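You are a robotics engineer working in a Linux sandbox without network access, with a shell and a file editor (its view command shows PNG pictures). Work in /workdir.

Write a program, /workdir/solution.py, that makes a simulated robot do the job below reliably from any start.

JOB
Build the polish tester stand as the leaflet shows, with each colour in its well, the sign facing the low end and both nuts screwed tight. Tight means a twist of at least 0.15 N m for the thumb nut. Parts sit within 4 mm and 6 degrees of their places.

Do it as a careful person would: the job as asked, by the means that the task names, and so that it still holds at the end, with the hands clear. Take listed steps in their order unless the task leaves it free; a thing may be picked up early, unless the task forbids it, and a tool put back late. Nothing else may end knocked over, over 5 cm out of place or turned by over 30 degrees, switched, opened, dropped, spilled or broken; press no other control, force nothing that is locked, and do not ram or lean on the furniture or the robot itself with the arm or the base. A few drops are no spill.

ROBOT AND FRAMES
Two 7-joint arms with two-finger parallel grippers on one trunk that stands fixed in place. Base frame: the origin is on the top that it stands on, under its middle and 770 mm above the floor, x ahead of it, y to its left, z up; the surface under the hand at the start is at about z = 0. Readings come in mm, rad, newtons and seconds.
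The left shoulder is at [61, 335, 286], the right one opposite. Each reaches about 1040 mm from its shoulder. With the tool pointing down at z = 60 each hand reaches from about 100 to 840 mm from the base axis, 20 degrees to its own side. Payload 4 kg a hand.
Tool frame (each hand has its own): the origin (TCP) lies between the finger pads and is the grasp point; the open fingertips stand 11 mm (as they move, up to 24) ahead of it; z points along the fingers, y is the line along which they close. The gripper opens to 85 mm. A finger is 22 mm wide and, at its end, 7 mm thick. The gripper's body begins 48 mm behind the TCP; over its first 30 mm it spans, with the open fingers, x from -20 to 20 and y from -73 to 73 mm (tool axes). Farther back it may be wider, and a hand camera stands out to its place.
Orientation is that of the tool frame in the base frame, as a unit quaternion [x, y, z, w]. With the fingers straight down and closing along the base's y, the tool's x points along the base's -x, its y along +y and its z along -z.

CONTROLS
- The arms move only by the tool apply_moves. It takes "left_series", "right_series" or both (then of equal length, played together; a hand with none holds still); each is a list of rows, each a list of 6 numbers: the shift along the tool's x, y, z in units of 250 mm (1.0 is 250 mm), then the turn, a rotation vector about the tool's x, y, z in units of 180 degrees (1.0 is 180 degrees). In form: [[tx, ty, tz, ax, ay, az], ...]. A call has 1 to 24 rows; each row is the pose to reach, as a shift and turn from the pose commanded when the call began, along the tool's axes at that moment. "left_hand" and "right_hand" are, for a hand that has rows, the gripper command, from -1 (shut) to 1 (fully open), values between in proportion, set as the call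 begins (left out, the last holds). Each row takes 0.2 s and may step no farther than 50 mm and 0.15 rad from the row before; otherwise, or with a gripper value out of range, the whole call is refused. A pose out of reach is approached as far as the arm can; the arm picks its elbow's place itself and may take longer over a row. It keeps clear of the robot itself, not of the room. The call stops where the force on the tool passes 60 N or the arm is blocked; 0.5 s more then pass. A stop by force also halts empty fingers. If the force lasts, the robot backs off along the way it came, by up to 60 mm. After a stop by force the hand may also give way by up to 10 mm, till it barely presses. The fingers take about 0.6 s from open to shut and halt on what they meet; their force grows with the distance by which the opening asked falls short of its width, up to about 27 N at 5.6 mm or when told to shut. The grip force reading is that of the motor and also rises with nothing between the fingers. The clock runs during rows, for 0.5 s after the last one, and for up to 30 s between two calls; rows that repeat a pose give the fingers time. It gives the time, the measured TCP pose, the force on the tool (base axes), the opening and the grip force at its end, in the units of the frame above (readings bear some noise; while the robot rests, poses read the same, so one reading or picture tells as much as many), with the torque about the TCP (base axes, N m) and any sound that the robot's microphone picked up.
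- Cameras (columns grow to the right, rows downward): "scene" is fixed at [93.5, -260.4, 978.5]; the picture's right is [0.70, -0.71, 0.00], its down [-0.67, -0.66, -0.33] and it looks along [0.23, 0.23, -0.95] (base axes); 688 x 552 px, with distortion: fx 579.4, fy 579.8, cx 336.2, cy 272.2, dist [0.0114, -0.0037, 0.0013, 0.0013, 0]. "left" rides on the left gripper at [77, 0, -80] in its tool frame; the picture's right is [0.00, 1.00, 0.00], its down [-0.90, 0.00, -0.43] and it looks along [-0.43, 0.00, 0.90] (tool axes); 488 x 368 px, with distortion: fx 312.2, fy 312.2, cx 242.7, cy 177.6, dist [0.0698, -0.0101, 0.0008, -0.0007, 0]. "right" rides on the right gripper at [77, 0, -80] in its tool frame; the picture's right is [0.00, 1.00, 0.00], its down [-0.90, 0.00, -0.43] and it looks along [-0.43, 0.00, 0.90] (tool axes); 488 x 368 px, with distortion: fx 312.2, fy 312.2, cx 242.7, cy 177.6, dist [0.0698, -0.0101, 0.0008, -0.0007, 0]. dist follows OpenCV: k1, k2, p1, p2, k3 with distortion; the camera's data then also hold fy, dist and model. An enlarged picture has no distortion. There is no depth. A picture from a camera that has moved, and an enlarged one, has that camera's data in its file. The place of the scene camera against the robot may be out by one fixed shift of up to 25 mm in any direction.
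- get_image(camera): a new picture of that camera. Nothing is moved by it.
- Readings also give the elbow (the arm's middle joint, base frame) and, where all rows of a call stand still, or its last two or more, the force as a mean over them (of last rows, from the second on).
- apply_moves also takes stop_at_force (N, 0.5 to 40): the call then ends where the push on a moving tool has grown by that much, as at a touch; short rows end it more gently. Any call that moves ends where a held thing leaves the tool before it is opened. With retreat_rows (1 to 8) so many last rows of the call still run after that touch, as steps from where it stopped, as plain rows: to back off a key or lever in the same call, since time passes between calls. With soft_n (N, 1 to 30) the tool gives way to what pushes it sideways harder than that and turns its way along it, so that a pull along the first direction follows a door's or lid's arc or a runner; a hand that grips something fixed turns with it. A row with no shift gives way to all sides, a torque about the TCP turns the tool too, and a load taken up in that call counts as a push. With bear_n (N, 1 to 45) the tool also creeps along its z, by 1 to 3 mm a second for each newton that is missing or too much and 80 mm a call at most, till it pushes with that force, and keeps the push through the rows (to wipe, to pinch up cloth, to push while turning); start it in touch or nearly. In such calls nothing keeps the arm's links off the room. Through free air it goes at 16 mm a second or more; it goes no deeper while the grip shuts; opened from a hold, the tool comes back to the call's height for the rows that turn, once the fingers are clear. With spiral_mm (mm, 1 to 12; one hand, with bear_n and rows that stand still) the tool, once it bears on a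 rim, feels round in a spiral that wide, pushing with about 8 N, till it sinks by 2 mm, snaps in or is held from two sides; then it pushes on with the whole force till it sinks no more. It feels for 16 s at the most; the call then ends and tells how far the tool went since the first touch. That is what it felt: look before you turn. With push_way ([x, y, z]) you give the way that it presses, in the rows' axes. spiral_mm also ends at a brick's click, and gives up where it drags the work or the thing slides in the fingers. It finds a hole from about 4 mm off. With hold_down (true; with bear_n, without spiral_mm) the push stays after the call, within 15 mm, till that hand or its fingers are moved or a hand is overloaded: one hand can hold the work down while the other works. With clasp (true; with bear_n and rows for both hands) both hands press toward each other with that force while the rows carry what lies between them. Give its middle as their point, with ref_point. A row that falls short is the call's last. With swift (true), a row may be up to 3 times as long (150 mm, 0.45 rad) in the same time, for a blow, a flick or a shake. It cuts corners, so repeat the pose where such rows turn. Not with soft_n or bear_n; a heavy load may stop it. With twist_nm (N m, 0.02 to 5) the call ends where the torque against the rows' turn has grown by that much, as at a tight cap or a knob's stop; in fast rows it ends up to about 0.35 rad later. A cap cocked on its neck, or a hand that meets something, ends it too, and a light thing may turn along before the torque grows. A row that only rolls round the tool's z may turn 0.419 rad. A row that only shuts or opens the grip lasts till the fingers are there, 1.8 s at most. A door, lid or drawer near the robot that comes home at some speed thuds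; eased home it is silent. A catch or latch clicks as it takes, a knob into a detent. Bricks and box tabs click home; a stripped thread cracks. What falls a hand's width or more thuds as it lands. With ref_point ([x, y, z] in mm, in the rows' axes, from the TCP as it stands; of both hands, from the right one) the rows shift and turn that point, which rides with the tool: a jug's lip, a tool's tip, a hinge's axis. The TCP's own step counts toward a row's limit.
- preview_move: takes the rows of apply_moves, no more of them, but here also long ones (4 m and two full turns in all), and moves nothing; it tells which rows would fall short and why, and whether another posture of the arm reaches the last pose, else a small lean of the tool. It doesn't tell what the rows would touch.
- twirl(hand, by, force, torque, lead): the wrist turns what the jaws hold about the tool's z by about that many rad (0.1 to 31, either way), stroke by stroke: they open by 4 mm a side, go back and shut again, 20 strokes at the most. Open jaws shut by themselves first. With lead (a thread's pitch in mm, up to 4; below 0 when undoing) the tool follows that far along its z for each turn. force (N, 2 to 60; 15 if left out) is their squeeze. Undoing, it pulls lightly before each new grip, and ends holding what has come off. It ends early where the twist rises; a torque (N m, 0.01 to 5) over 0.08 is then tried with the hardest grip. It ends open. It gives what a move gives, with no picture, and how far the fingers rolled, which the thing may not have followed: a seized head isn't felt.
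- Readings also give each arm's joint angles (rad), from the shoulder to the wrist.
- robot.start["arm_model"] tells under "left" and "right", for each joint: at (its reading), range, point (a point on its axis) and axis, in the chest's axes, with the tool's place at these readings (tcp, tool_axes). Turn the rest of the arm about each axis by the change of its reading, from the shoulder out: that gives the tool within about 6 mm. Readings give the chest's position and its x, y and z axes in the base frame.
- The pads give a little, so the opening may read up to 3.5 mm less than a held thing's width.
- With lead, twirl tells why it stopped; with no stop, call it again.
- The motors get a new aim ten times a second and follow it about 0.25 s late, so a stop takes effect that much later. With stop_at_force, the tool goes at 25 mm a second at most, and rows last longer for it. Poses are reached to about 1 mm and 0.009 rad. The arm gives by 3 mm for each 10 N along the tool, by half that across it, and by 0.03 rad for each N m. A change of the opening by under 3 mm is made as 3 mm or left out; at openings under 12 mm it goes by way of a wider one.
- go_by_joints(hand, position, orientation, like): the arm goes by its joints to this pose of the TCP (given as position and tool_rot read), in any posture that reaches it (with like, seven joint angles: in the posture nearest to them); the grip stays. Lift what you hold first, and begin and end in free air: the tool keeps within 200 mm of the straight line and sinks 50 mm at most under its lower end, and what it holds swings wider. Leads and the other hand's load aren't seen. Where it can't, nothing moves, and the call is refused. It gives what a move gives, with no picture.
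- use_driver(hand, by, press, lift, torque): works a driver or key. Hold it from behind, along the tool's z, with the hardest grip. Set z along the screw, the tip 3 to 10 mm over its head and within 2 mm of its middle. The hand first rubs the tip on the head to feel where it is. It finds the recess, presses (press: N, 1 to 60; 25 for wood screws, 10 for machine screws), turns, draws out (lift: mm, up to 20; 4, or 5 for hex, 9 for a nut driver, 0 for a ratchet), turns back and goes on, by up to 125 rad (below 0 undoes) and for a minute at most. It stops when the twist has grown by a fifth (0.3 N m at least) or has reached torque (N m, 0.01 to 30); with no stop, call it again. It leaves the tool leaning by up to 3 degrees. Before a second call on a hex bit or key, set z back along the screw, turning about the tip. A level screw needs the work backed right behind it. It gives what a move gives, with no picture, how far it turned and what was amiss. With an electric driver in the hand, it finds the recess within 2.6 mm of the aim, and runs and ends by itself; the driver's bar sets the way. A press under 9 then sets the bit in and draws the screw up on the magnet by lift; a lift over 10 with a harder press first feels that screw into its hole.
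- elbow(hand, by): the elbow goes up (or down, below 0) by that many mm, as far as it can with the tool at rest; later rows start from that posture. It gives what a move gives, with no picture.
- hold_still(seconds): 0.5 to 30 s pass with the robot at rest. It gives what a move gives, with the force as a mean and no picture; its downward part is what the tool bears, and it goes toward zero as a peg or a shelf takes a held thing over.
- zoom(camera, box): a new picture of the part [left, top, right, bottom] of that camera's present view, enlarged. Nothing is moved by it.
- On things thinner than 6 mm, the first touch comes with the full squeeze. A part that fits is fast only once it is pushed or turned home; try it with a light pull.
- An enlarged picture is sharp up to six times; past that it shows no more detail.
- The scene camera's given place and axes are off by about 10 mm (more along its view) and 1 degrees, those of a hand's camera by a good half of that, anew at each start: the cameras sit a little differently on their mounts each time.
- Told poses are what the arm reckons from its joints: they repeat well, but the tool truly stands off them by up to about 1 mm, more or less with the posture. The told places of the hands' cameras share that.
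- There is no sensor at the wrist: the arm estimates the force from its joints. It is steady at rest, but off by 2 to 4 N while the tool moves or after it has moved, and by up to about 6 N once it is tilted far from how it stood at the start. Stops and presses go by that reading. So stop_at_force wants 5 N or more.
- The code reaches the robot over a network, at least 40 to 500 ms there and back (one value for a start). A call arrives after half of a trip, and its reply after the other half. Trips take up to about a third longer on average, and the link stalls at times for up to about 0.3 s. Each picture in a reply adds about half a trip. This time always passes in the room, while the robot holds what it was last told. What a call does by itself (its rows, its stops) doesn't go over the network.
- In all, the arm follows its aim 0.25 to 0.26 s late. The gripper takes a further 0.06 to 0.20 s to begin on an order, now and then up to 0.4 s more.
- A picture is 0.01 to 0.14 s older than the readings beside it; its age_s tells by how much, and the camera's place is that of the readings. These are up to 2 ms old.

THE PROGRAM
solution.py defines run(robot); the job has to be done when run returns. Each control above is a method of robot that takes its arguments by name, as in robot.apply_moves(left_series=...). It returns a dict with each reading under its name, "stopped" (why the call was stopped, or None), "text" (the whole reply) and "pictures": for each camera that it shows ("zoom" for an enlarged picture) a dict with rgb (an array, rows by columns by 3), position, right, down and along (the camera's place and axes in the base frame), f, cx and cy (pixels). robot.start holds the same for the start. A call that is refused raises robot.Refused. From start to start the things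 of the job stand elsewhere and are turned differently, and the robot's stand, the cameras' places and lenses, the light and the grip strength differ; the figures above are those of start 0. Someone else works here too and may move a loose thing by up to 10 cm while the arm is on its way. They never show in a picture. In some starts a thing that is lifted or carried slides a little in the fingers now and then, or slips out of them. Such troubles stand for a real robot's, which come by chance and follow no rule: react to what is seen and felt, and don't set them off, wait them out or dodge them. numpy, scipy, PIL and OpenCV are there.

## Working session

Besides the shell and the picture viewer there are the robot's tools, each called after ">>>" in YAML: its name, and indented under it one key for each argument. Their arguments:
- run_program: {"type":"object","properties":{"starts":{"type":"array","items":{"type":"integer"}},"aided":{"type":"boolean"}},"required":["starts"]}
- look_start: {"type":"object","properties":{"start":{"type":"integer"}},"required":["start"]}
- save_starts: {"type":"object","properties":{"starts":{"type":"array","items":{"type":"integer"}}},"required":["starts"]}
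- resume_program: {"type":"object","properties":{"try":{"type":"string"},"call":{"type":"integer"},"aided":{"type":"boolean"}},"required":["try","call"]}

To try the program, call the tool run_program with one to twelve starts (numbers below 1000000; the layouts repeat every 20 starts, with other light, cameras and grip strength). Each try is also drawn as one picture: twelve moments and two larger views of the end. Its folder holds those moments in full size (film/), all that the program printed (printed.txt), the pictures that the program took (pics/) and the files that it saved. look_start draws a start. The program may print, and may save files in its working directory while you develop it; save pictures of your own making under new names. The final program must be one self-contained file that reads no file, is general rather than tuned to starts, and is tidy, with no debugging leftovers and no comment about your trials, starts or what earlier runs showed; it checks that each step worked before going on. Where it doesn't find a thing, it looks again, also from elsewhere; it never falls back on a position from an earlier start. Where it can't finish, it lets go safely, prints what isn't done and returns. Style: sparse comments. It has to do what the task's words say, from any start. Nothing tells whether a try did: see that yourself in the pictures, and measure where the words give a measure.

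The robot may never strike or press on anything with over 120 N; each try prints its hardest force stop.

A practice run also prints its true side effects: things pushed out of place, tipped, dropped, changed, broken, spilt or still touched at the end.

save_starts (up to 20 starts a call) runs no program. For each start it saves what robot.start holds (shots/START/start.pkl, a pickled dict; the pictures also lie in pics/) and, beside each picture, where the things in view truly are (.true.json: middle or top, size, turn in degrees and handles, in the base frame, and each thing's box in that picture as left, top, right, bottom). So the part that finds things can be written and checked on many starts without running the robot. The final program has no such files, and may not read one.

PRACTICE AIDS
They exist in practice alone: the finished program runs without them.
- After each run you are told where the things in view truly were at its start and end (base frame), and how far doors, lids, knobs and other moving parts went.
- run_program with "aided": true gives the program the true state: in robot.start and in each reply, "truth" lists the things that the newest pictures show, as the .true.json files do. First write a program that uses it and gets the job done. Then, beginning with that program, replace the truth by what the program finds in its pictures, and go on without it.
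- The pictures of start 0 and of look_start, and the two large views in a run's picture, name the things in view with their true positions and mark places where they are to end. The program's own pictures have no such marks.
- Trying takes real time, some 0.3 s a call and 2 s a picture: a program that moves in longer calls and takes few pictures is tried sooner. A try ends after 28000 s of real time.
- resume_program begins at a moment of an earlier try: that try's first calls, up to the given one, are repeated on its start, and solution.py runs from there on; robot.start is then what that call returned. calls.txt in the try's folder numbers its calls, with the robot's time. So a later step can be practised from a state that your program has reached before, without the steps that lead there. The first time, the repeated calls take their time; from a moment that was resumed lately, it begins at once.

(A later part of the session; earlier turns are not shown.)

```bash
cd /workdir; sed -n 1420,1790p solution.py
```

```text
    return least


def room_for(arm, poses, gap, width, bodies):
    """How far the hand and the forearm keep from everything at these poses. The bulky parts must keep 3 mm more."""
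    poses, B = np.array(poses), hand_balls(gap, width)
    P = np.concatenate([carry(poses, B[:, :3]), arm.limb(poses)[:, :6]], 1)
    return clearance(P, np.r_[B[:, 3] + 3 * (B[:, 3] > 10), np.full(6, 55)], bodies)


def stations(T):
    """The poses that a hand passes as it takes a thing or leaves it."""
    return np.array([T, T @ at(z=-BACK), at(z=45) @ T, T @ at(z=-BACK / 2), at(z=20) @ T, at(z=90) @ T, at(z=50) @ T @ at(z=-BACK)])


def twins(shape, T):
    """Poses that look the same as T, as far as they offer other grips."""
    if shape not in ROUND:
        return [T] if shape in (SIDE, SIGN) else [T, T @ rz(np.pi)]
    if abs(T[2, 2]) > 0.95:
        return [T @ rz(a) for a in rad(np.arange(0, 180, 15))]
    return [T @ rz(np.arctan2(T[2, 1], T[2, 0]))]


class Leg:
    """One pick and place: the part is taken at start and left at end, which is its seat or a spot on the table."""

    def __init__(self, arm, G, width, start, end, final):
        self.arm, self.G, self.width, self.start, self.end, self.final = arm, G, width, start, end, final
        self.doubted = False

    def abandon(self):
        """The part is now to be put down on any free spot."""
        self.final, self.end = False, None


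def plan(arms, shape, source, goals, spots, bodies, whim, allowed=None):
    """The first leg of the cheapest way from source to one of the goals, which may lead over one or two of the spots. None if there is no way."""
    G, widths, prices = grips_of(shape)
    groups = [twins(shape, source), [twin for T in goals for twin in twins(shape, T)]] + [twins(shape, T) for T in spots]
    owner = np.concatenate([[k] * len(group) for k, group in enumerate(groups)]).astype(int)
    placings = np.array([T for group in groups for T in group])
    tools = placings[None] @ G[:, None]
    B = hand_balls(40.0, 20.0)
    B = B[B[:, 3] > 10]
    lowest = (tools[..., 2, :3] @ B[:, :3].T - B[:, 3]).min(-1) + tools[..., 2, 3]
    tilt = np.arccos(np.clip(-tools[..., 2, 2], -1, 1))
    cost = []
    for arm in arms:
        slack = np.min([arm.solve(T)[1] for T in (tools, tools @ at(z=-BACK), at(z=45) @ tools)], 0)
        ease = tilt ** 2 + 0.6 * tilt + 0.06 / (np.abs(slack) + 0.04) + 0.8 * (arm.solve(at(z=170) @ tools)[1] < 0)
        cost.append(np.where((slack > 0) & (lowest > 3) & (tilt < 1.6), ease, np.inf))
    cost = np.array(cost)
    if allowed is not None:
        cost[:, :, owner == 1] += np.where(allowed(G), 0, np.inf)[:, None]
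    price = prices + np.array([[0.15 * arm.watching] for arm in arms]) + whim(2, 1) + whim(2, len(G))
    checked = np.zeros(cost.shape, bool)
    for _ in range(900):
        total, stops = cheapest(cost, owner, price, len(groups))
        if not np.isfinite(total):
            return None
        fresh = [s for s in stops if not checked[s]]
        if not fresh:
            (h, g, start), (_, _, end) = stops[:2]
            return Leg(arms[h], G[g], widths[g], placings[start], placings[end], owner[end] == 1)
        for h, g, k in fresh:
            room = room_for(arms[h], stations(tools[g, k]), opening(widths[g]), widths[g], bodies)
            cost[h, g, k] += 1.2 / room if room > 0.8 else np.inf
            checked[h, g, k] = True
    return None


def cheapest(cost, owner, price, count):
    """The cheapest chain of grips from group 0 to group 1 of the placings, as (price, [(hand, grip, placing), ...])."""
    flat, price = cost.reshape(-1, cost.shape[2]), price.ravel()
    reach, trail, best = np.r_[0, np.full(count - 1, np.inf)], [[] for _ in range(count)], (np.inf, [])
    for _ in range(3 if count > 2 else 1):
        taking = flat + reach[owner]
        taken = taking.argmin(1)
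        leaving = (taking.min(1) + price)[:, None] + flat
        grip, value = leaving.argmin(0), leaving.min(0)
        reach, before, trail = np.full(count, np.inf), trail, [[] for _ in range(count)]
        for k in np.argsort(-value):
            if np.isfinite(value[k]) and owner[k] > 0:
                hand, g = divmod(grip[k], cost.shape[1])
                reach[owner[k]] = value[k]
                trail[owner[k]] = before[owner[taken[grip[k]]]] + [(hand, g, taken[grip[k]]), (hand, g, k)]
        best = min(best, (reach[1], trail[1]), key=lambda way: way[0])
        reach[1] = np.inf
        reach += 2.0
    return best


# ---------------------------------------------------------------- getting about

GLANCES = np.array([rz(roll) @ DOWN @ ry(pitch) @ rx(lean) for roll in rad(np.arange(0, 360, 15))
                    for pitch in rad(np.arange(-3, 4) * 12.7) for lean in rad(np.arange(-3, 4) * 12.7)])
SIDESTEPS = np.concatenate([np.zeros((1, 3))] + [r * ring(12) for r in range(8, 100, 8)])
ESCAPES = 40 * unit(np.array([UP, -UP] + [d + rise * UP for d in ring(8) for rise in (-1, 0, 1)]))
DETOURS = sorted({(*np.rint(r * d[:2]), z) for d in ring(8) for r in (0, 40, 90, 150, 230) for z in (0, 70, 160)}, key=np.linalg.norm)
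POSTS = np.array([far * unit(d + rise * UP) for d in ring(24)[1:11] for far, rise in ((430, 0.62), (530, 0.62), (640, 0.62), (680, 1.0))])


class Unfinished(Exception):
    """The job can't go on."""


class Mover:
    def __init__(self, robot):
        self.robot, self.scene, self.setbacks = robot, Scene(), 0
        self.arms = [Arm(robot, hand) for hand in HANDS]
        self.arms[0].other, self.arms[1].other = self.arms[::-1]

    def whim(self, *size):
        """Random costs that grow with the setbacks in a row, so that a way that fails isn't chosen again and again."""
        return np.random.default_rng(self.setbacks).random(size) * 0.4 * np.clip(self.setbacks - 1, 0, 4)

    def nearer(self, p):
        """The arm on whose side a point lies."""
        return self.arms[int(p[1] + 300 * np.diff(self.whim(2))[0] < 0)]

    def ceiling(self, arm):
        """The height above which a hand may travel."""
        return 32 + max([FLOOR_Z + STUD_Z] + [b.heights[1] for b in self.scene.known(self.scene.leaflet, arm.held)])

    def leeway(self, arm, poses):
        """How much more than it must a hand, with its load, keeps from the fixtures and the other shoulder at these poses."""
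        fixtures = self.scene.fixtures() + [arm.other.housing]
        load = clearance(carry(np.array(poses) @ arm.grasp, arm.held.shape.skin), 12, fixtures) if arm.held else 60
        return min(room_for(arm, poses, 85.0, 0.0, fixtures), load) - 18

    def eased(self, arm, T, shifts):
        """Pose T with the first of these shifts that brings it within reach and into open air."""
        poses = np.repeat(T[None], len(shifts), 0)
        poses[:, :3, 3] += shifts
        slack = arm.solve(poses)[1]
        return next((P for P in poses[slack > min(0.02, slack.max() - 0.01)] if self.leeway(arm, [P]) > 0), T)

    def column(self, arm, T):
        """The way up from pose T to above everything, as straight as the arm's reach allows."""
        rise = self.ceiling(arm) - arm.lowest(T)
        path, steps = [T], int(np.ceil(max(rise - 8, 0) / 45))
        for _ in range(steps):
            path.append(self.eased(arm, at(z=rise / steps) @ path[-1], SIDESTEPS))
        return path

    def aloft(self, arm, T):
        return self.column(arm, T)[-1]

    def route(self, arm, start, goal):
        """The paths up, across above everything, and down. The way across bends round fixtures and, if it can, the other arm."""
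        up, down = self.column(arm, start), self.column(arm, goal)[::-1]
        direct = np.array(arm.sweep(up[-1], down[0]))
        direct[1:-1, 2, 3] += np.maximum(0, self.ceiling(arm) - arm.lowest(direct[1:-1]))
        bulge = np.minimum(1, 2 * np.sin(np.linspace(0, np.pi, len(direct))))
        margins = lambda P: np.array([self.leeway(arm, P), 400 * arm.solve(P)[1].min() - 8, arm.spacing(P) - 25])
        needed, least = np.minimum(0, margins(direct[[0, -1]]) - 3), np.inf
        for shift in DETOURS:
            path = direct.copy()
            path[:, :3, 3] += np.outer(bulge, shift)
            cost = np.maximum(0, needed - margins(path)) @ (10, 10, 1) + np.linalg.norm(shift) / 20
            if cost < least:
                least, across = cost, list(path[1:])
            if least <= np.linalg.norm(shift) / 20:
                break
        return up, across, down

    def follow(self, arm, route, gap):
        up, across, down = route
        if arm.is_cramped:
            if len(up) > 1:
                arm.go(up)
            arm.straighten()
            up, across, down = self.route(arm, arm.T, down[-1])
        arm.watching = False
        arm.go(up, across, down, gap=gap, brisk=len(up) == len(down) == 1)

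    def travel(self, arm, goal, gap=None):
        """Takes a hand to a pose. The other arm gets out of the way first."""
        route = self.route(arm, arm.T, goal)
        if arm.spacing(sum(route, []), self.column(arm.other, arm.other.T)) < 30 + 20 * min(self.setbacks, 3):
            self.park(arm.other, sum(route, []))
            route = self.route(arm, arm.T, goal)
        self.follow(arm, route, gap)

    def vantage(self, arm, target, distance, along=None, twist=None, aim=-0.2, tries=None):
        """A pose from which the camera has the target in view, looking along a direction if one is given, or None."""
        eye = arm.camera @ arm.mount
        poses, rays = GLANCES.copy(), GLANCES[:, :3, :3] @ eye[:3, :3] @ unit([0, aim, 1])
        poses[:, :3, 3] = target - distance * rays - poses[:, :3, :3] @ eye[:3, 3]
        farther = np.maximum(0, self.ceiling(arm) - arm.lowest(poses)) / np.maximum(-rays[:, 2], 0.1)
        poses[:, :3, 3] -= farther[:, None] * rays
        joints, slack = arm.solve(poses)
        cost = farther / 400 + 0.3 * np.abs(joints[:, 6] - (arm.joints[6] if twist is None else twist)) + 0.03 / (np.abs(slack) + 0.01)
        cost += np.maximum(0, 330 - np.linalg.norm((poses[:, :3, 3] - arm.other.shoulder)[:, :2], axis=1)) / 120 + self.whim(len(poses))
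        cost += 1.5 * np.arccos(np.clip(-poses[:, 2, 2], -1, 1)) if along is None else 4 * np.linalg.norm(rays - unit(along), axis=1)
        ranked = poses[[k for k in np.argsort(cost) if slack[k] > 0.04]]
        return next((T for T in ranked[:tries] if self.leeway(arm, [T]) > 0), None)

    def behold(self, arm, target, distance, points=None, **wishes):
        """Goes to where a target can be seen from and takes a picture."""
        T = self.vantage(arm, np.asarray(target, float), distance, **wishes)
        if T is None:
            raise Setback("there is nowhere to look at it from")
        self.travel(arm, T)
        return arm.look(points, 30.0)

    def merit_as_watcher(self, arm, T, path, axis):
        """How well an arm at pose T keeps clear of the other one's path, sees the end of it, and looks along a level axis."""
        eye, spot = place(T @ arm.camera, (0, 0, 0)), place(path[-1], (0, 0, 30)) + 30 * ring(6)
        hidden = [b.shape.hides(carry(inv(b.T), spot), place(inv(b.T), eye), 10) for b in arm.links(T)[:2] + arm.other.links(path[-1])]
        facing = 0.75 if axis is None else min(0.75, abs(unit((self.scene.centre - eye)[:2]) @ axis[:2]))
        return min(arm.spacing([T], path), 50) / 30 + facing - np.any(hidden, 0).mean()

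    def park(self, arm, path, axis=None, insist=True):
        """Takes an arm to a post at its own side, with its camera on the stand. The other arm goes first if it bars the way."""
        posts = []
        for offset, whim in zip(POSTS * (1, arm.side, 1), self.whim(len(POSTS))):
            T = self.vantage(arm, self.scene.centre, np.linalg.norm(offset), -offset, twist=0, aim=0.35, tries=20)
            if T is not None:
                effort = np.linalg.norm(offset) + 0.3 * abs(offset[0]) + 0.2 * apart(arm.T, T)[0] + max(0, 200 - T[0, 3])
                posts.append((self.merit_as_watcher(arm, T, [arm.other.T, *path], axis) - effort / 2000 - whim / 2, T))
        if not posts:
            raise Setback(f"there is nowhere for the {arm.hand} arm to wait")
        post = max(posts, key=lambda post: post[0])[1]
        route = self.route(arm, arm.T, post)
        if insist and arm.spacing(route[0] + route[1]) < min(12, arm.spacing([arm.T]) - 3):
            self.park(arm.other, sum(route, []), insist=False)
            route = self.route(arm, arm.T, post)
        self.follow(arm, route, None if arm.held or len(route[0]) > 1 else 85)
        arm.straighten()
        arm.watching, arm.axis = not arm.held, axis

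    def post_watcher(self, arm, path, axis):
        """Has the other arm watch the stand, along a level axis if one is given, while this one follows a path to its work."""
        other = arm.other
        tried = axis is None or (other.axis is not None and abs(other.axis @ axis) > 0.95)
        if not other.watching or self.merit_as_watcher(other, other.T, path, None if tried else axis) < 2.1:
            self.park(other, path, axis)

    def sidestep(self, arm):
        """Takes a hand a step away from the rest of the robot, as far as the things round it allow."""
        things = self.scene.obstacles(arm.held)
        room = lambda T: min(room_for(arm, [T], arm.gap, arm.gap, things), 5 + 100 * min(0, arm.solve(T)[1]),
                             clearance(carry(T @ arm.grasp, arm.held.shape.skin), 5, things) if arm.held else 5)
        for rank in range(4):
            steps, least = [at(*shift) @ arm.T for shift in ESCAPES], room(arm.T) - 0.5
            steps = [T for T in steps if all(room(between(arm.T, T, s)) > least for s in (0.25, 0.5, 0.75, 1))]
            steps.sort(key=lambda T: -min(arm.spacing([T]), self.leeway(arm, [T]) + 10))
            if rank >= len(steps) or not arm.play([steps[rank]] * 2):
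                return

    def withdraw(self):
        """Backs the hands off from whatever they are close to."""
        for arm in self.arms:
            if arm.lowest(arm.T) < self.ceiling(arm) - 20:
                with suppress(Setback):
                    arm.go(at(z=25) @ arm.T if arm.held else arm.T @ at(z=-25))
        if any(arm.balked for arm in self.arms):
            for arm in self.arms:
                with suppress(Setback, self.robot.Refused):
                    self.sidestep(arm)
                arm.balked = False


# ---------------------------------------------------------------- looking for things

class Looker(Mover):
    def survey(self):
        scene = self.scene
        wide = [self.behold(arm, (310, 265 * arm.side - 35, 0), 540, along=-UP, twist=0, aim=0) for arm in self.arms[::-1]]
        for _ in range(3):
            scene.base.T = search(wide, [Body(BASE, UPRIGHT, "brown")], headings_for(BASE, UPRIGHT), (100, -300), (520, 300), count=1)[0][1]
            x, y, _ = scene.base.middle
            close = []
            for arm in self.arms:
                wide.append(self.behold(arm, (330, y + 260 * arm.side - 30, 0), 540, along=-UP, twist=arm.side * QUARTER, aim=0))
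                for twist in arm.side * np.array([QUARTER, 0, -QUARTER]):
                    close.append(self.behold(arm, (x, y, FLOOR_Z), 335, scene.base.points, along=-UP, twist=twist, aim=-0.05))
            wide.append(self.behold(arm, (x + 170, y - 40, 0), 520, along=(0.25, 0.1, -1), twist=0, aim=0))
            if self.calibrate(wide, close):
                break
        else:
            raise Unfinished("the base or its gold strip wasn't found")
        scene.find_all(wide)
        for y in (-330, 330, 0):
            if any(b.T is None for b in [scene.leaflet, *scene.boards, *scene.parts]):
                arm = self.nearer(np.array([400, y, 0]))
                wide.append(self.behold(arm, (340, y, 0), 560, along=-UP, twist=-arm.side * QUARTER, aim=0))
                scene.find_all(wide)
        scene.map_table(wide)

    def calibrate(self, wide, close):
        """Finds how the cameras sit on the hands, and which way the base faces. Tells if that worked."""
        base, pairs = self.scene.base, []
        for view in close:
            seen = sight_base(view, base.T)
            pairs += [(view, base, *pair[2:]) for pair in pair_edges([view], [seen], [], 0.5)] if seen else []
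        if any(sum(pair[0].arm is arm for pair in pairs) < 2 for arm in self.arms):
            return False
        groups = [[v for v in wide + close if v.arm is arm] for arm in self.arms]
        mounts = [Freedom(views, [v.told for v in views], (4, 4, 10), 0.4) for views in groups]
        freedoms = [*mounts, Freedom([base], base.T, (20, 20, 0.3), (0.05, 0.05, 5)), *(Freedom([v], v.told, 0.4, 0.08) for v in wide + close)]
        for trust in (100, 10, 1):
            adjust(pairs, freedoms, trust=trust)
        fit(wide + close, [base], freedoms, reaches=(3, 2, 1, 0.6))
        for arm, mount in zip(self.arms, mounts):
            arm.mount = pose(mount.moved[:3], turn(mount.moved[3:])) @ arm.mount
        for view in wide + close:
            view.T = view.told @ view.arm.mount
        front, back = (np.mean([gold_strip(v, base.T @ rz(a)) for v in close]) for a in (0, np.pi))
        base.T = base.T @ rz(np.pi * (back > front))
        return agreement(close, base, within=1.0)[0] > 0.45 and abs(front - back) > 0.04

    def circle(self, target, distance):
        """Pictures of a place from above and from three sides."""
        arm = self.nearer(target)
        rays = [-UP] + [0.7 * d - UP for d in ring(3) * (-1, arm.side, 1)]
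        return [self.behold(arm, target, distance, along=ray, aim=-0.1) for ray in rays]

    def seek(self, part, fallen=False):
        """Looks for a part round where it was last, lying in any way, then all over the table."""
        scene, (x, y, _) = self.scene, self.scene.base.middle
        if part.last is not None:
            target = np.r_[np.clip(part.last[:2], (130, -540), (560, 540)), 30]
            if not fallen and self.setbacks < 2:
                scene.locate(part, [self.behold(self.nearer(target), target, 420, aim=-0.1)], target[:2] - 150, target[:2] + 150)
            if part.T is None:
                scene.rediscover(part, self.circle(target, 400), target)
        for target in (x, y, 0), (310, y - 290, 0), (310, y + 270, 0), (200, 0, 0), (500, y - 250, 0), (500, y + 250, 0):
            if part.T is None:
                arm = self.nearer(np.array(target))
                scene.locate(part, [self.behold(arm, target, 500, along=(0, s / 5, -1), twist=s * QUARTER, aim=-0.1) for s in (arm.side, -arm.side)])
                if part.T is not None:
                    target = part.middle
                    scene.rediscover(part, self.circle(target, 360), target)
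        if part.T is None:
            raise Setback("it wasn't found")

    def find_stand(self, arm):
        for twist in (None, -arm.side * QUARTER, arm.side * QUARTER):
            if self.scene.follow_stand(self.behold(arm, self.scene.base.middle, 480, twist=twist)):
                return
        raise Setback("the stand isn't where it was")

    def read_sign(self, sign):
        """Looks at the sign's faces till it has seen the lettering, and turns its frame to suit."""
        faces = [sign.T, sign.T @ rz(np.pi)]
        for k in 2 * sorted((0, 1), key=lambda k: faces[k][0, 1] + 3 * faces[k][2, 1]):
            arm = self.nearer(sign.middle)
            view = self.behold(arm, sign.middle, 330, sign.points, along=0.6 * faces[k][:3, 1] - UP, aim=-0.05)
            trial = Body(SIGN, faces[k])
            if self.scene.settle(trial, [view], self.scene.known(sign, self.scene.leaflet)) < 0.3:
                sign.forget()
                raise Setback("it isn't where it was")
            if place(inv(trial.T), view.T[:3, 3])[1] < -40 and lettering(view, trial.T) > 35:
                sign.T = trial.T
                return
        raise Setback("its lettering wasn't seen")

    def both_views(self, arm, points):
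        """Close pictures of some points at the stand from the working hand and the watching one. The stand is fitted to them."""
        own = arm.look(points, 25.0)
        shown = self.scene.fit_stand([own], 4.0)
        if shown is not None and shown < 0.3:
            raise Setback("the stand doesn't look as expected")
        far = arm.other.look(points, 35.0)
        arm.other.watching = self.scene.line_up(far)
        return [own, far] if arm.other.watching else [own]

    def inspect(self):
```

```bash
cd /workdir; sed -n 1790,2140p solution.py
```

```text
    def inspect(self):
        """Looks the stand over from all sides. Parts that don't sit as they should no longer count as fitted."""
        scene = self.scene
        views = self.circle(scene.base.middle + 60 * UP, 440)
        if not scene.follow_stand(views[0]):
            self.find_stand(views[0].arm)
        views = [view for view in views if scene.line_up(view)] or views
        for part in scene.order[::-1]:
            if part in scene.stand and not scene.is_pinned(part) and not scene.verify(part, views):
                print(f"{part.name}: it doesn't sit in its place")


# ---------------------------------------------------------------- the job

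# How far above its seat a part meets what takes it.
ENTRY = {SIDE: 14.0, BRACE: 36.0, TRAY: 14.0, BOTTLE: 12.0, SIGN: 19.0, NUT: 11.0}
# Up to what height over its seat a part is caught by what takes it, where that is more than usual.
CAUGHT = {BRACE: 4.5, NUT: 6.7}
# How a side enters its slot, one end first: shift across and along, height of that end over the rim, slant in degrees.
LEAD_IN = [(0, 2.5, 3, 2), (0, 2.5, -0.5, 2), (0, 2.5, -2.5, 2)] + [(x, 2.5, -2.5, 2) for x in (2, 4, 2, 0, -2, -4, -2, 0, 1.5, 0)]
LEAD_IN += [(0, 0, -2.5, 2), (0, -1.5, -2.5, 2), (0, -1.5, -4.5, 2), (0, -1.5, -7, 2), (0, -1, -7, 1), (0, 0, -7, 0)]
STROKE, RUN_DOWN = rad(110), 24     # the roll of one stroke, and more strokes than a nut needs to come down


def shortfall(part, seat):
    """How far the higher end of a part is above its seat."""
    return (part.points - carry(seat, part.shape.edges[:, 0]))[:, 2].max()


def watch_axis(part, tool):
    """The direction from which a long part's slide between the fingers shows."""
    return None if part.shape in ROUND else unit(tool[:3, 1] * (1, 1, 0))


class Job(Looker):
    fallen = hemmed = None

    # ---- taking and leaving

    def choose(self, part, final):
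        """The next pick and place for a part: on its way to its seat, or else just out of the way."""
        scene, shape = self.scene, part.shape
        allowed = (lambda G: G[:, 2, 2] < -0.999) if shape is NUT and final else None
        way = lambda goals, spots: plan(self.arms, shape, part.T, goals, spots, scene.obstacles(part), self.whim, allowed)
        if final:
            leg = way([scene.seat(part)], []) or way([scene.seat(part)], scene.spots_for(part))
        else:
            leg = way(scene.spots_for(part), [])
        if leg is None:
            self.hemmed = part
            raise Setback("there is no way to take it")
        leg.final &= final
        return leg

    def take(self, part, final=True):
        scene, shape = self.scene, part.shape
        if shape is SIGN and final:
            self.read_sign(part)
        leg = self.choose(part, final)
        arm, before = leg.arm, part.T
        far = self.behold(arm, part.middle, 330, twist=arm.solve(leg.start @ leg.G)[0][6])
        scene.update(far)
        if part.T is None or scene.settle(part, [far], scene.known(part, scene.leaflet)) < 0.2:
            part.T = before
            part.forget()
            raise Setback("it isn't where it was")
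        if np.linalg.norm(part.middle - place(before, shape.middle)) > 25:
            raise Setback("it has been moved")
        leg = self.choose(part, final)
        arm, gap = leg.arm, opening(leg.width)
        if leg.final:
            self.post_watcher(arm, sum(self.route(arm, leg.start @ leg.G, leg.end @ leg.G), []), watch_axis(part, leg.end @ leg.G))
        self.travel(arm, leg.start @ leg.G @ at(z=-BACK), gap)
        if scene.study(part, [far, arm.look(part.points)]) < 0.35:
            part.forget()
            raise Setback("it doesn't look as expected")
        if scene.is_home(part):
            return
        T = nearest_twin(shape, part.T, leg.start)
        tool = T @ leg.G
        if apart(T, leg.start)[1] > 0.25 or room_for(arm, stations(tool), gap, leg.width, scene.obstacles(part)) < 0:
            raise Setback("it lies otherwise than it seemed")
        arm.go(tool @ at(z=-BACK * 0.75))
        if arm.feel(tool, 9.0) and apart(arm.T, tool)[0] > 3:
            raise Setback("the fingers met something")
        arm.grip(0)
        if abs(arm.gap - leg.width) > 4:
            arm.grip(gap)
            part.forget()
            raise Setback("the fingers didn't shut on it")
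        arm.held, arm.grasp, arm.leg, part.strokes = part, inv(leg.G), leg, 0
        arm.go(at(z=30) @ arm.T)

    def fit_load(self, arm, views):
        """Finds how the held part sits between the fingers, where it may have slid. Returns how well its edges agree."""
        share = self.scene.refit(arm.held, views, arm.T @ at(z=6), -UP)
        arm.grasp = inv(arm.T) @ arm.held.T
        return share

    def can_leave(self, arm, T):
        """Whether the arm can set its load down at pose T and get away."""
        tool = T @ inv(arm.grasp)
        poses, width = stations(tool), arm.leg.width
        return arm.solve(poses[:3])[1].min() > -0.03 and room_for(arm, poses, opening(width), width, self.scene.obstacles(arm.held)) > -0.5

    def release(self, arm):
        arm.held = None
        arm.grip(opening(arm.leg.width))
        arm.go(arm.T @ at(z=-BACK))

    def landing(self, arm, spot):
        """The pose in which the load is set on a spot: squarely if the hand can make up for how it has slid, or else as it hangs."""
        if self.can_leave(arm, spot):
            return spot
        square, hung = (Body(arm.held.shape, T) for T in (spot, spot @ arm.leg.G @ arm.grasp))
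        return at(z=square.heights[0] - hung.heights[0]) @ hung.T

    def put_down(self, arm):
        """Leaves the held part on a free spot."""
        scene, part = self.scene, arm.held
        spots = [] if arm.leg.final or arm.leg.end is None else [arm.leg.end]
        spots += [twin for T in scene.spots_for(part) for twin in twins(part.shape, T)]
        spot = next((T for squarely in (True, False) for T in spots if self.can_leave(arm, T if squarely else self.landing(arm, T))), None)
        if spot is None:
            raise Unfinished(f"there is nowhere to put the {part.name} down")
        arm.leg.abandon()
        T = self.landing(arm, spot)
        self.travel(arm, self.aloft(arm, T @ inv(arm.grasp)))
        scene.update(arm.look(), part)
        if not self.can_leave(arm, T) or min(b.gap_to(carry(T, part.shape.skin)) for b in scene.known(part)) < 5:
            raise Setback("the spot isn't free")
        self.travel(arm, at(z=45) @ T @ inv(arm.grasp))
        self.fit_load(arm, [arm.look(part.points)])
        T = self.landing(arm, spot)
        if not arm.feel(at(z=15) @ T @ inv(arm.grasp), 7.0):
            arm.feel(at(z=-8) @ T @ inv(arm.grasp), 6.0, 1.5)
        if part.T[2, 3] - T[2, 3] > 17 + 7 * min(self.setbacks, 3):
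            raise Setback("it met something on its way down")
        self.release(arm)
        part.T = spot
        if scene.settle(part, [arm.look(part.points, 25.0)], scene.known(part, scene.leaflet)) < 0.3:
            part.forget()

    # ---- fitting parts

    def aim(self, arm):
        """Measures the held part against the stand. Tells if the pictures leave no doubt."""
        part = arm.held
        views = self.both_views(arm, np.r_[part.points, carry(self.scene.seat(part), part.shape.edges[:, 0])])
        share = self.fit_load(arm, views)
        if share < 0.3 or (part.shape is NUT and not has_plain_top(views[0], part)):
            if arm.leg.doubted:
                arm.leg.abandon()
            arm.leg.doubted = True
            raise Setback("it doesn't look as expected between the fingers")
        return share > 0.5

    def lower(self, arm, seat, entry, depth):
        """Brings the held part down to within some depth of its seat, working it in wherever it meets a rim."""
        part, tool, (across, along) = arm.held, seat @ inv(arm.grasp), self.scene.base.T[:3, :2].T
        if part.shape is SIDE:
            path = [seat @ at(x, y - 67, entry + z) @ rx(rad(a)) @ at(y=67) @ inv(arm.grasp) for x, y, z, a in LEAD_IN]
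            if arm.feel(path[0], 10.0):
                return
            arm.play(path[1:], stop_at_force=12)
        elif arm.feel(at(z=entry + 4) @ tool, 10.0):
            return
        for _ in range(5):
            arm.feel(at(z=-3) @ tool, 7.0, 2.0)
            short, sweeps = shortfall(part, seat), [3 * along, 3.5 * across]
            if part.shape is BRACE:
                sweeps = [2.5 * along, 4 * along] if short > 18 else [4 * across, 6 * across]
            elif part.shape is NUT:
                sweeps += [2.3 * (along + across), 2.3 * (along - across)]
            if short < depth or part.shape is SIDE or not arm.wiggle(sweeps):
                break
            tool = at(*((arm.T @ arm.grasp)[:2, 3] - seat[:2, 3])) @ seat @ inv(arm.grasp)

    def insert(self, arm):
        scene, part, leg = self.scene, arm.held, arm.leg
        entry = ENTRY[part.shape] + 20 * (part.shape is TRAY and part.slot[1, 3] < 0)
        depth = CAUGHT.get(part.shape, 3.0)
        seat = lambda: nearest_twin(part.shape, scene.seat(part), leg.end)
        above = lambda z: at(z=z) @ seat() @ inv(arm.grasp)
        self.travel(arm, self.aloft(arm, above(entry)))
        view = arm.look()
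        in_place = scene.follow_stand(view)
        scene.update(view, part)
        if not in_place and not (arm.other.watching and scene.line_up(arm.other.look(scene.base.points, 35.0))):
            self.find_stand(arm.other)
        self.post_watcher(arm, self.column(arm, above(0))[::-1], watch_axis(part, above(0)))
        self.travel(arm, above(entry + 36))
        sure = self.aim(arm) and np.dot(apart(arm.T, above(entry + 36)), (1, 150)) < 5
        for attempt in range(5):
            if not self.can_leave(arm, seat()):
                break
            if attempt or not sure:
                clear = entry + 9 - part.heights[0] + seat()[2, 3]
                if clear > 2:
                    arm.go(at(z=clear) @ arm.T)
                arm.feel(above(entry + 9), 10.0)
                self.aim(arm)
            self.lower(arm, seat(), entry, depth)
            if shortfall(part, seat()) < depth + 3:
                self.aim(arm)
                if shortfall(part, seat()) < depth:
                    return
        arm.go(at(z=entry + 9) @ arm.T)
        leg.abandon()
        raise Setback("it doesn't go in from this grip")

    def screw(self, nut):
        """Turns a nut that sits on its stud, in strokes that keep clear of the sign, till it is tight. Returns the arm that did it."""
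        scene, width = self.scene, HOLDS[NUT][0][2]
        gap, hold = width + 9, at(z=8 + fingertip(width)) @ DOWN
        arc = lambda G: np.array([scene.seat(nut) @ G @ rz(a) for a in np.linspace(-STROKE / 2, STROKE / 2, 6)])
        ease = lambda arm, G: (min(arm.solve(arc(G))[1].min(), 0.25) - 0.1 * arm.watching
                               + min(room_for(arm, arc(G), gap, width, scene.obstacles(nut)), 2) / 10)
        arm, G = max(((arm, hold @ rz(a)) for arm in self.arms for a in (0, np.pi)), key=lambda way: ease(*way))
        self.post_watcher(arm, self.column(arm, arc(G)[0])[::-1], None)
        for _ in range(6):
            self.travel(arm, arc(G)[0] @ at(z=-BACK), gap)
            views = self.both_views(arm, np.r_[nut.points, nut.points - 40 * UP])
            if not nut.strokes and scene.refit(nut, views, nut.T, UP) < 0.3:
                nut.forget()
            if not scene.is_home(nut):
                raise Setback("it isn't on its stud")
            if self.turn_nut(arm, nut, arc(G), width, gap):
                arm.go(arm.T @ at(z=-BACK))
                nut.T = scene.seat(nut)
                return arm
        raise Setback("it doesn't get tight")

    def turn_nut(self, arm, nut, arc, width, gap):
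        """Gives a nut some strokes. It is tight if it bears a set torque, or if it is down and halts stroke after stroke."""
        arm.go(arc[0] @ at(z=-20))
        if arm.feel(arc[0], 9.0):
            raise Setback("the fingers met something")
        halts = 0
        for _ in range(7):
            arm.grip(0)
            if abs(arm.gap - width) > 4:
                arm.grip(gap)
                nut.forget()
                raise Setback("the fingers didn't shut on it")
            nut.strokes += 1
            if arm.play(list(arc[1:]), twist_nm=0.28):
                halts += nut.strokes > RUN_DOWN
                arm.roll(arc[1], gap)
                if arm.tighten(0.2 if halts else 0.3) or halts > 3:
                    return True
            arm.roll(arc[0], gap)
        return False

    def confirm(self, part, arm):
        """Checks in close pictures that a part sits in its place, and counts it to the stand."""
        scene = self.scene
        if arm is None:
            arm = self.nearer(part.middle)
            self.behold(arm, part.middle, 300)
            self.post_watcher(arm, [arm.T], watch_axis(part, part.T @ rz(QUARTER * (part.shape is SIDE))))
        if not scene.verify(part, self.both_views(arm, part.points)):
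            raise Setback("it doesn't sit in its place")
        self.setbacks = 0

    def advance(self, part):
        """Takes the next step toward having a part fitted."""
        scene = self.scene
        arm = next((arm for arm in self.arms if arm.held), None)
        if arm and arm.held is part and arm.leg.final:
            self.insert(arm)
            self.release(arm)
        elif arm:
            return self.put_down(arm)
        elif self.fallen:
            fallen, self.fallen = self.fallen, None
            near = np.linalg.norm((fallen.last - scene.base.middle)[:2]) < 230
            with suppress(Setback):
                self.seek(fallen, True)
            return self.inspect() if near else None
        elif self.hemmed:
            hemmed, self.hemmed = self.hemmed, None
            neighbour = scene.neighbour(hemmed) if self.setbacks % 2 == 0 else None
            return self.take(neighbour, final=False) if neighbour else hemmed.forget()
        elif part.T is None:
            return self.seek(part)
        elif scene.is_home(part):
            self.find_stand(self.nearer(scene.base.middle))
            part.T = scene.seat(part)
        else:
            stray = next((p for p in scene.parts if p is not part and scene.is_in_the_way(p)), None)
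            return self.take(stray or part, final=stray is None)
        self.confirm(part, self.screw(part) if part.shape is NUT else arm)

    def build(self):
        tries = Counter()
        while not self.attempt("survey", tries, self.survey):
            pass
        for _ in range(3):
            while todo := self.scene.todo():
                self.attempt(todo[0], tries, self.advance, todo[0])
            while not self.attempt("inspection", tries, self.inspect):
                pass
            if not self.scene.todo():
                return
        raise Unfinished("the stand doesn't pass its inspection")

    def attempt(self, what, tries, step, *arguments):
        """Runs a step and tells if it went through."""
        name = getattr(what, "name", what)
        tries[what] += 1
        if tries[what] > (30 if isinstance(what, Body) else 4):
            raise Unfinished(f"too many attempts for the {name}")
        try:
            step(*arguments)
            return True
        except (Setback, self.robot.Refused) as why:
            print(f"{name}: {why}")
            self.fallen, self.setbacks = getattr(why, "part", self.fallen), self.setbacks + 1
            self.withdraw()
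            return False

    def finish(self):
        """Lets go of whatever is still held and takes the hands clear."""
        for arm in self.arms:
            for _ in range(3):
                with suppress(Setback, Unfinished, self.robot.Refused):
                    if arm.held:
                        self.put_down(arm)
            with suppress(Setback, self.robot.Refused):
                if arm.held:
                    arm.feel(at(z=-arm.held.heights[0]) @ arm.T, 6.0, 20.0)
                    self.release(arm)
        for arm in self.arms:
            with suppress(Setback, self.robot.Refused):
                arm.go(self.column(arm, arm.T), gap=None if arm.held else opening(min(arm.gap, 71)))


def run(robot):
    job = Job(robot)
    try:
        job.build()
    except Unfinished as why:
        print(f"Stopped: {why}. Not fitted: {', '.join(part.name for part in job.scene.todo()) or 'nothing that was seen'}.")
    job.finish()
```

```bash
cd /workdir; cp solution.py tmp/solution_029.py; rm -rf tmp/src_029; cp -r src tmp/src_029; cat tmp/chk028.py
```

```text
import numpy as np
# base(x,y,yaw); sides; low tray; high tray; brace; sign; R O Y G B P; nuts  (x,y,z[,yaw]) copied from the run's "truly, at the end" lines
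D={200:[(332,13,-19),(261,36,99,-18),(403,-10,99,-19),(319,-28,56,-18),(335,21,90,-18),(340,37,64,-18),(349,65,192,-17),(276,-13,88),(319,-28,88),(362,-43,88),(293,34,122),(335,21,122),(377,6,122),(279,88,182),(421,42,182)],
203:[(349,-139,-3),(275,-134,99,-3),(423,-143,99,-4),(346,-182,56,-3),(349,-130,90,177),(350,-113,64,177),(351,-83,192,-4),(301,-180,88),(346,-182,88),(391,-184,88),(303,-127,122),(348,-130,122),(393,-134,122),(278,-79,182),(426,-88,182)],
204:[(334,-132,-162),(405,-110,99,-162),(265,-156,99,-162),(322,-93,56,-162),(338,-142,90,18),(343,-158,64,-162),(351,-185,192,-162),(366,-79,88),(323,-92,88),(279,-107,88),(380,-127,122),(338,-142,122),(295,-155,122),(422,-162,182),(281,-208,182)],
205:[(328,93,-63),(295,159,99,-63),(361,27,99,-63),(290,74,56,116),(336,96,90,116),(351,105,64,-63),(378,117,192,-63),(271,116,88),(291,74,88),(309,34,88),(317,136,122),(336,95,122),(356,57,122),(344,184,182),(410,52,182)],
206:[(211,-126,150),(275,-163,99,150),(147,-90,99,150),(233,-90,56,-30),(207,-135,90,150),(198,-149,64,-30),(183,-174,192,150),(271,-113,88),(232,-92,88),(194,-68,88),(246,-159,122),(206,-136,122),(168,-114,122),(120,-137,182),(248,-211,182)],
208:[(280,72,-93),(284,146,99,-93),(277,-2,99,-93),(237,75,56,-93),(289,71,90,88),(306,71,64,87),(336,70,192,-92),(239,121,88),(237,74,88),(234,29,88),(290,116,122),(288,72,122),(288,25,122),(331,-5,182),(339,143,182)],
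209:[(228,-94,8),(154,-105,99,8),(301,-84,99,8),(234,-137,56,-172),(226,-86,90,-172),(224,-69,64,-172),(220,-40,192,9),(188,-142,88),(234,-136,88),(279,-131,88),(180,-92,122),(227,-86,122),(272,-80,122),(294,-30,182),(146,-50,182)],
210:[(270,40,28),(205,5,99,28),(335,75,99,28),(290,1,56,-152),(265,47,90,-152),(258,62,64,28),(243,88,192,29),(250,-20,88),(289,1,88),(330,21,88),(226,24,122),(265,46,122),(305,67,122),(309,124,182),(179,53,182)],
213:[(312,48,91),(314,-26,99,91),(310,121,99,91),(354,49,56,-89),(302,48,90,-89),(286,47,64,91),(257,46,192,91),(356,5,88),(353,50,88),(353,95,88),(303,3,122),(303,49,122),(303,92,122),(259,-27,182),(255,120,182)],
216:[(344,96,-112),(372,164,99,-112),(317,28,99,-112),(304,112,56,68),(352,92,90,68),(368,86,64,68),(396,74,192,-112),(322,155,88),(304,112,88),(287,71,88),(367,133,122),(353,93,122),(335,49,122),(423,143,182),(368,7,182)],
217:[(303,30,161),(373,6,99,161),(234,54,99,161),(317,70,56,-19),(300,21,90,-19),(295,5,64,-19),(285,-22,192,161),(359,55,88),(317,69,88),(274,85,88),(343,5,122),(301,20,122),(259,36,122),(355,-46,182),(216,2,182)],
219:[(285,-119,-13),(213,-103,99,-13),(357,-136,99,-14),(275,-162,56,-13),(286,-111,90,167),(291,-94,64,167),(297,-66,192,-13),(231,-153,88),(276,-162,88),(319,-173,88),(243,-103,122),(285,-112,122),(331,-123,122),(370,-83,182),(225,-49,182)]}
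N=[('side',74,0,99),('side',74,0,99),('low',0,-43,56),('high',0,9,90),('brace',0,26,64),('sign',0,55,192)]+[(c,x,y,z) for cs,y,z in (('ROY',-43,88),('GBP',9,122)) for c,x in zip(cs,(-45,0,45))]+[('nut',74,55,182)]*2
for s,(b,*ps) in D.items():
    a=np.radians(b[2]);R=np.array([[np.cos(a),np.sin(a)],[-np.sin(a),np.cos(a)]]);e=[];w=[];sg=[]
    for (n,*t),p in zip(N,ps):
        q=R@(np.array(p[:2])-b[:2])
        if n in('side','nut'):sg.append(np.sign(q[0]));q[0]=abs(q[0])
        e.append((round(float(np.linalg.norm(np.r_[q,p[2]]-t)),1),n))
        if len(p)>3:m=360 if n in('side','sign') else 180;w.append(abs((p[3]-b[2]+m/2)%m-m/2))
    print(s,'worst',max(e),'yaw',max(w),sum(sg[:2])==0==sum(sg[2:]))
```

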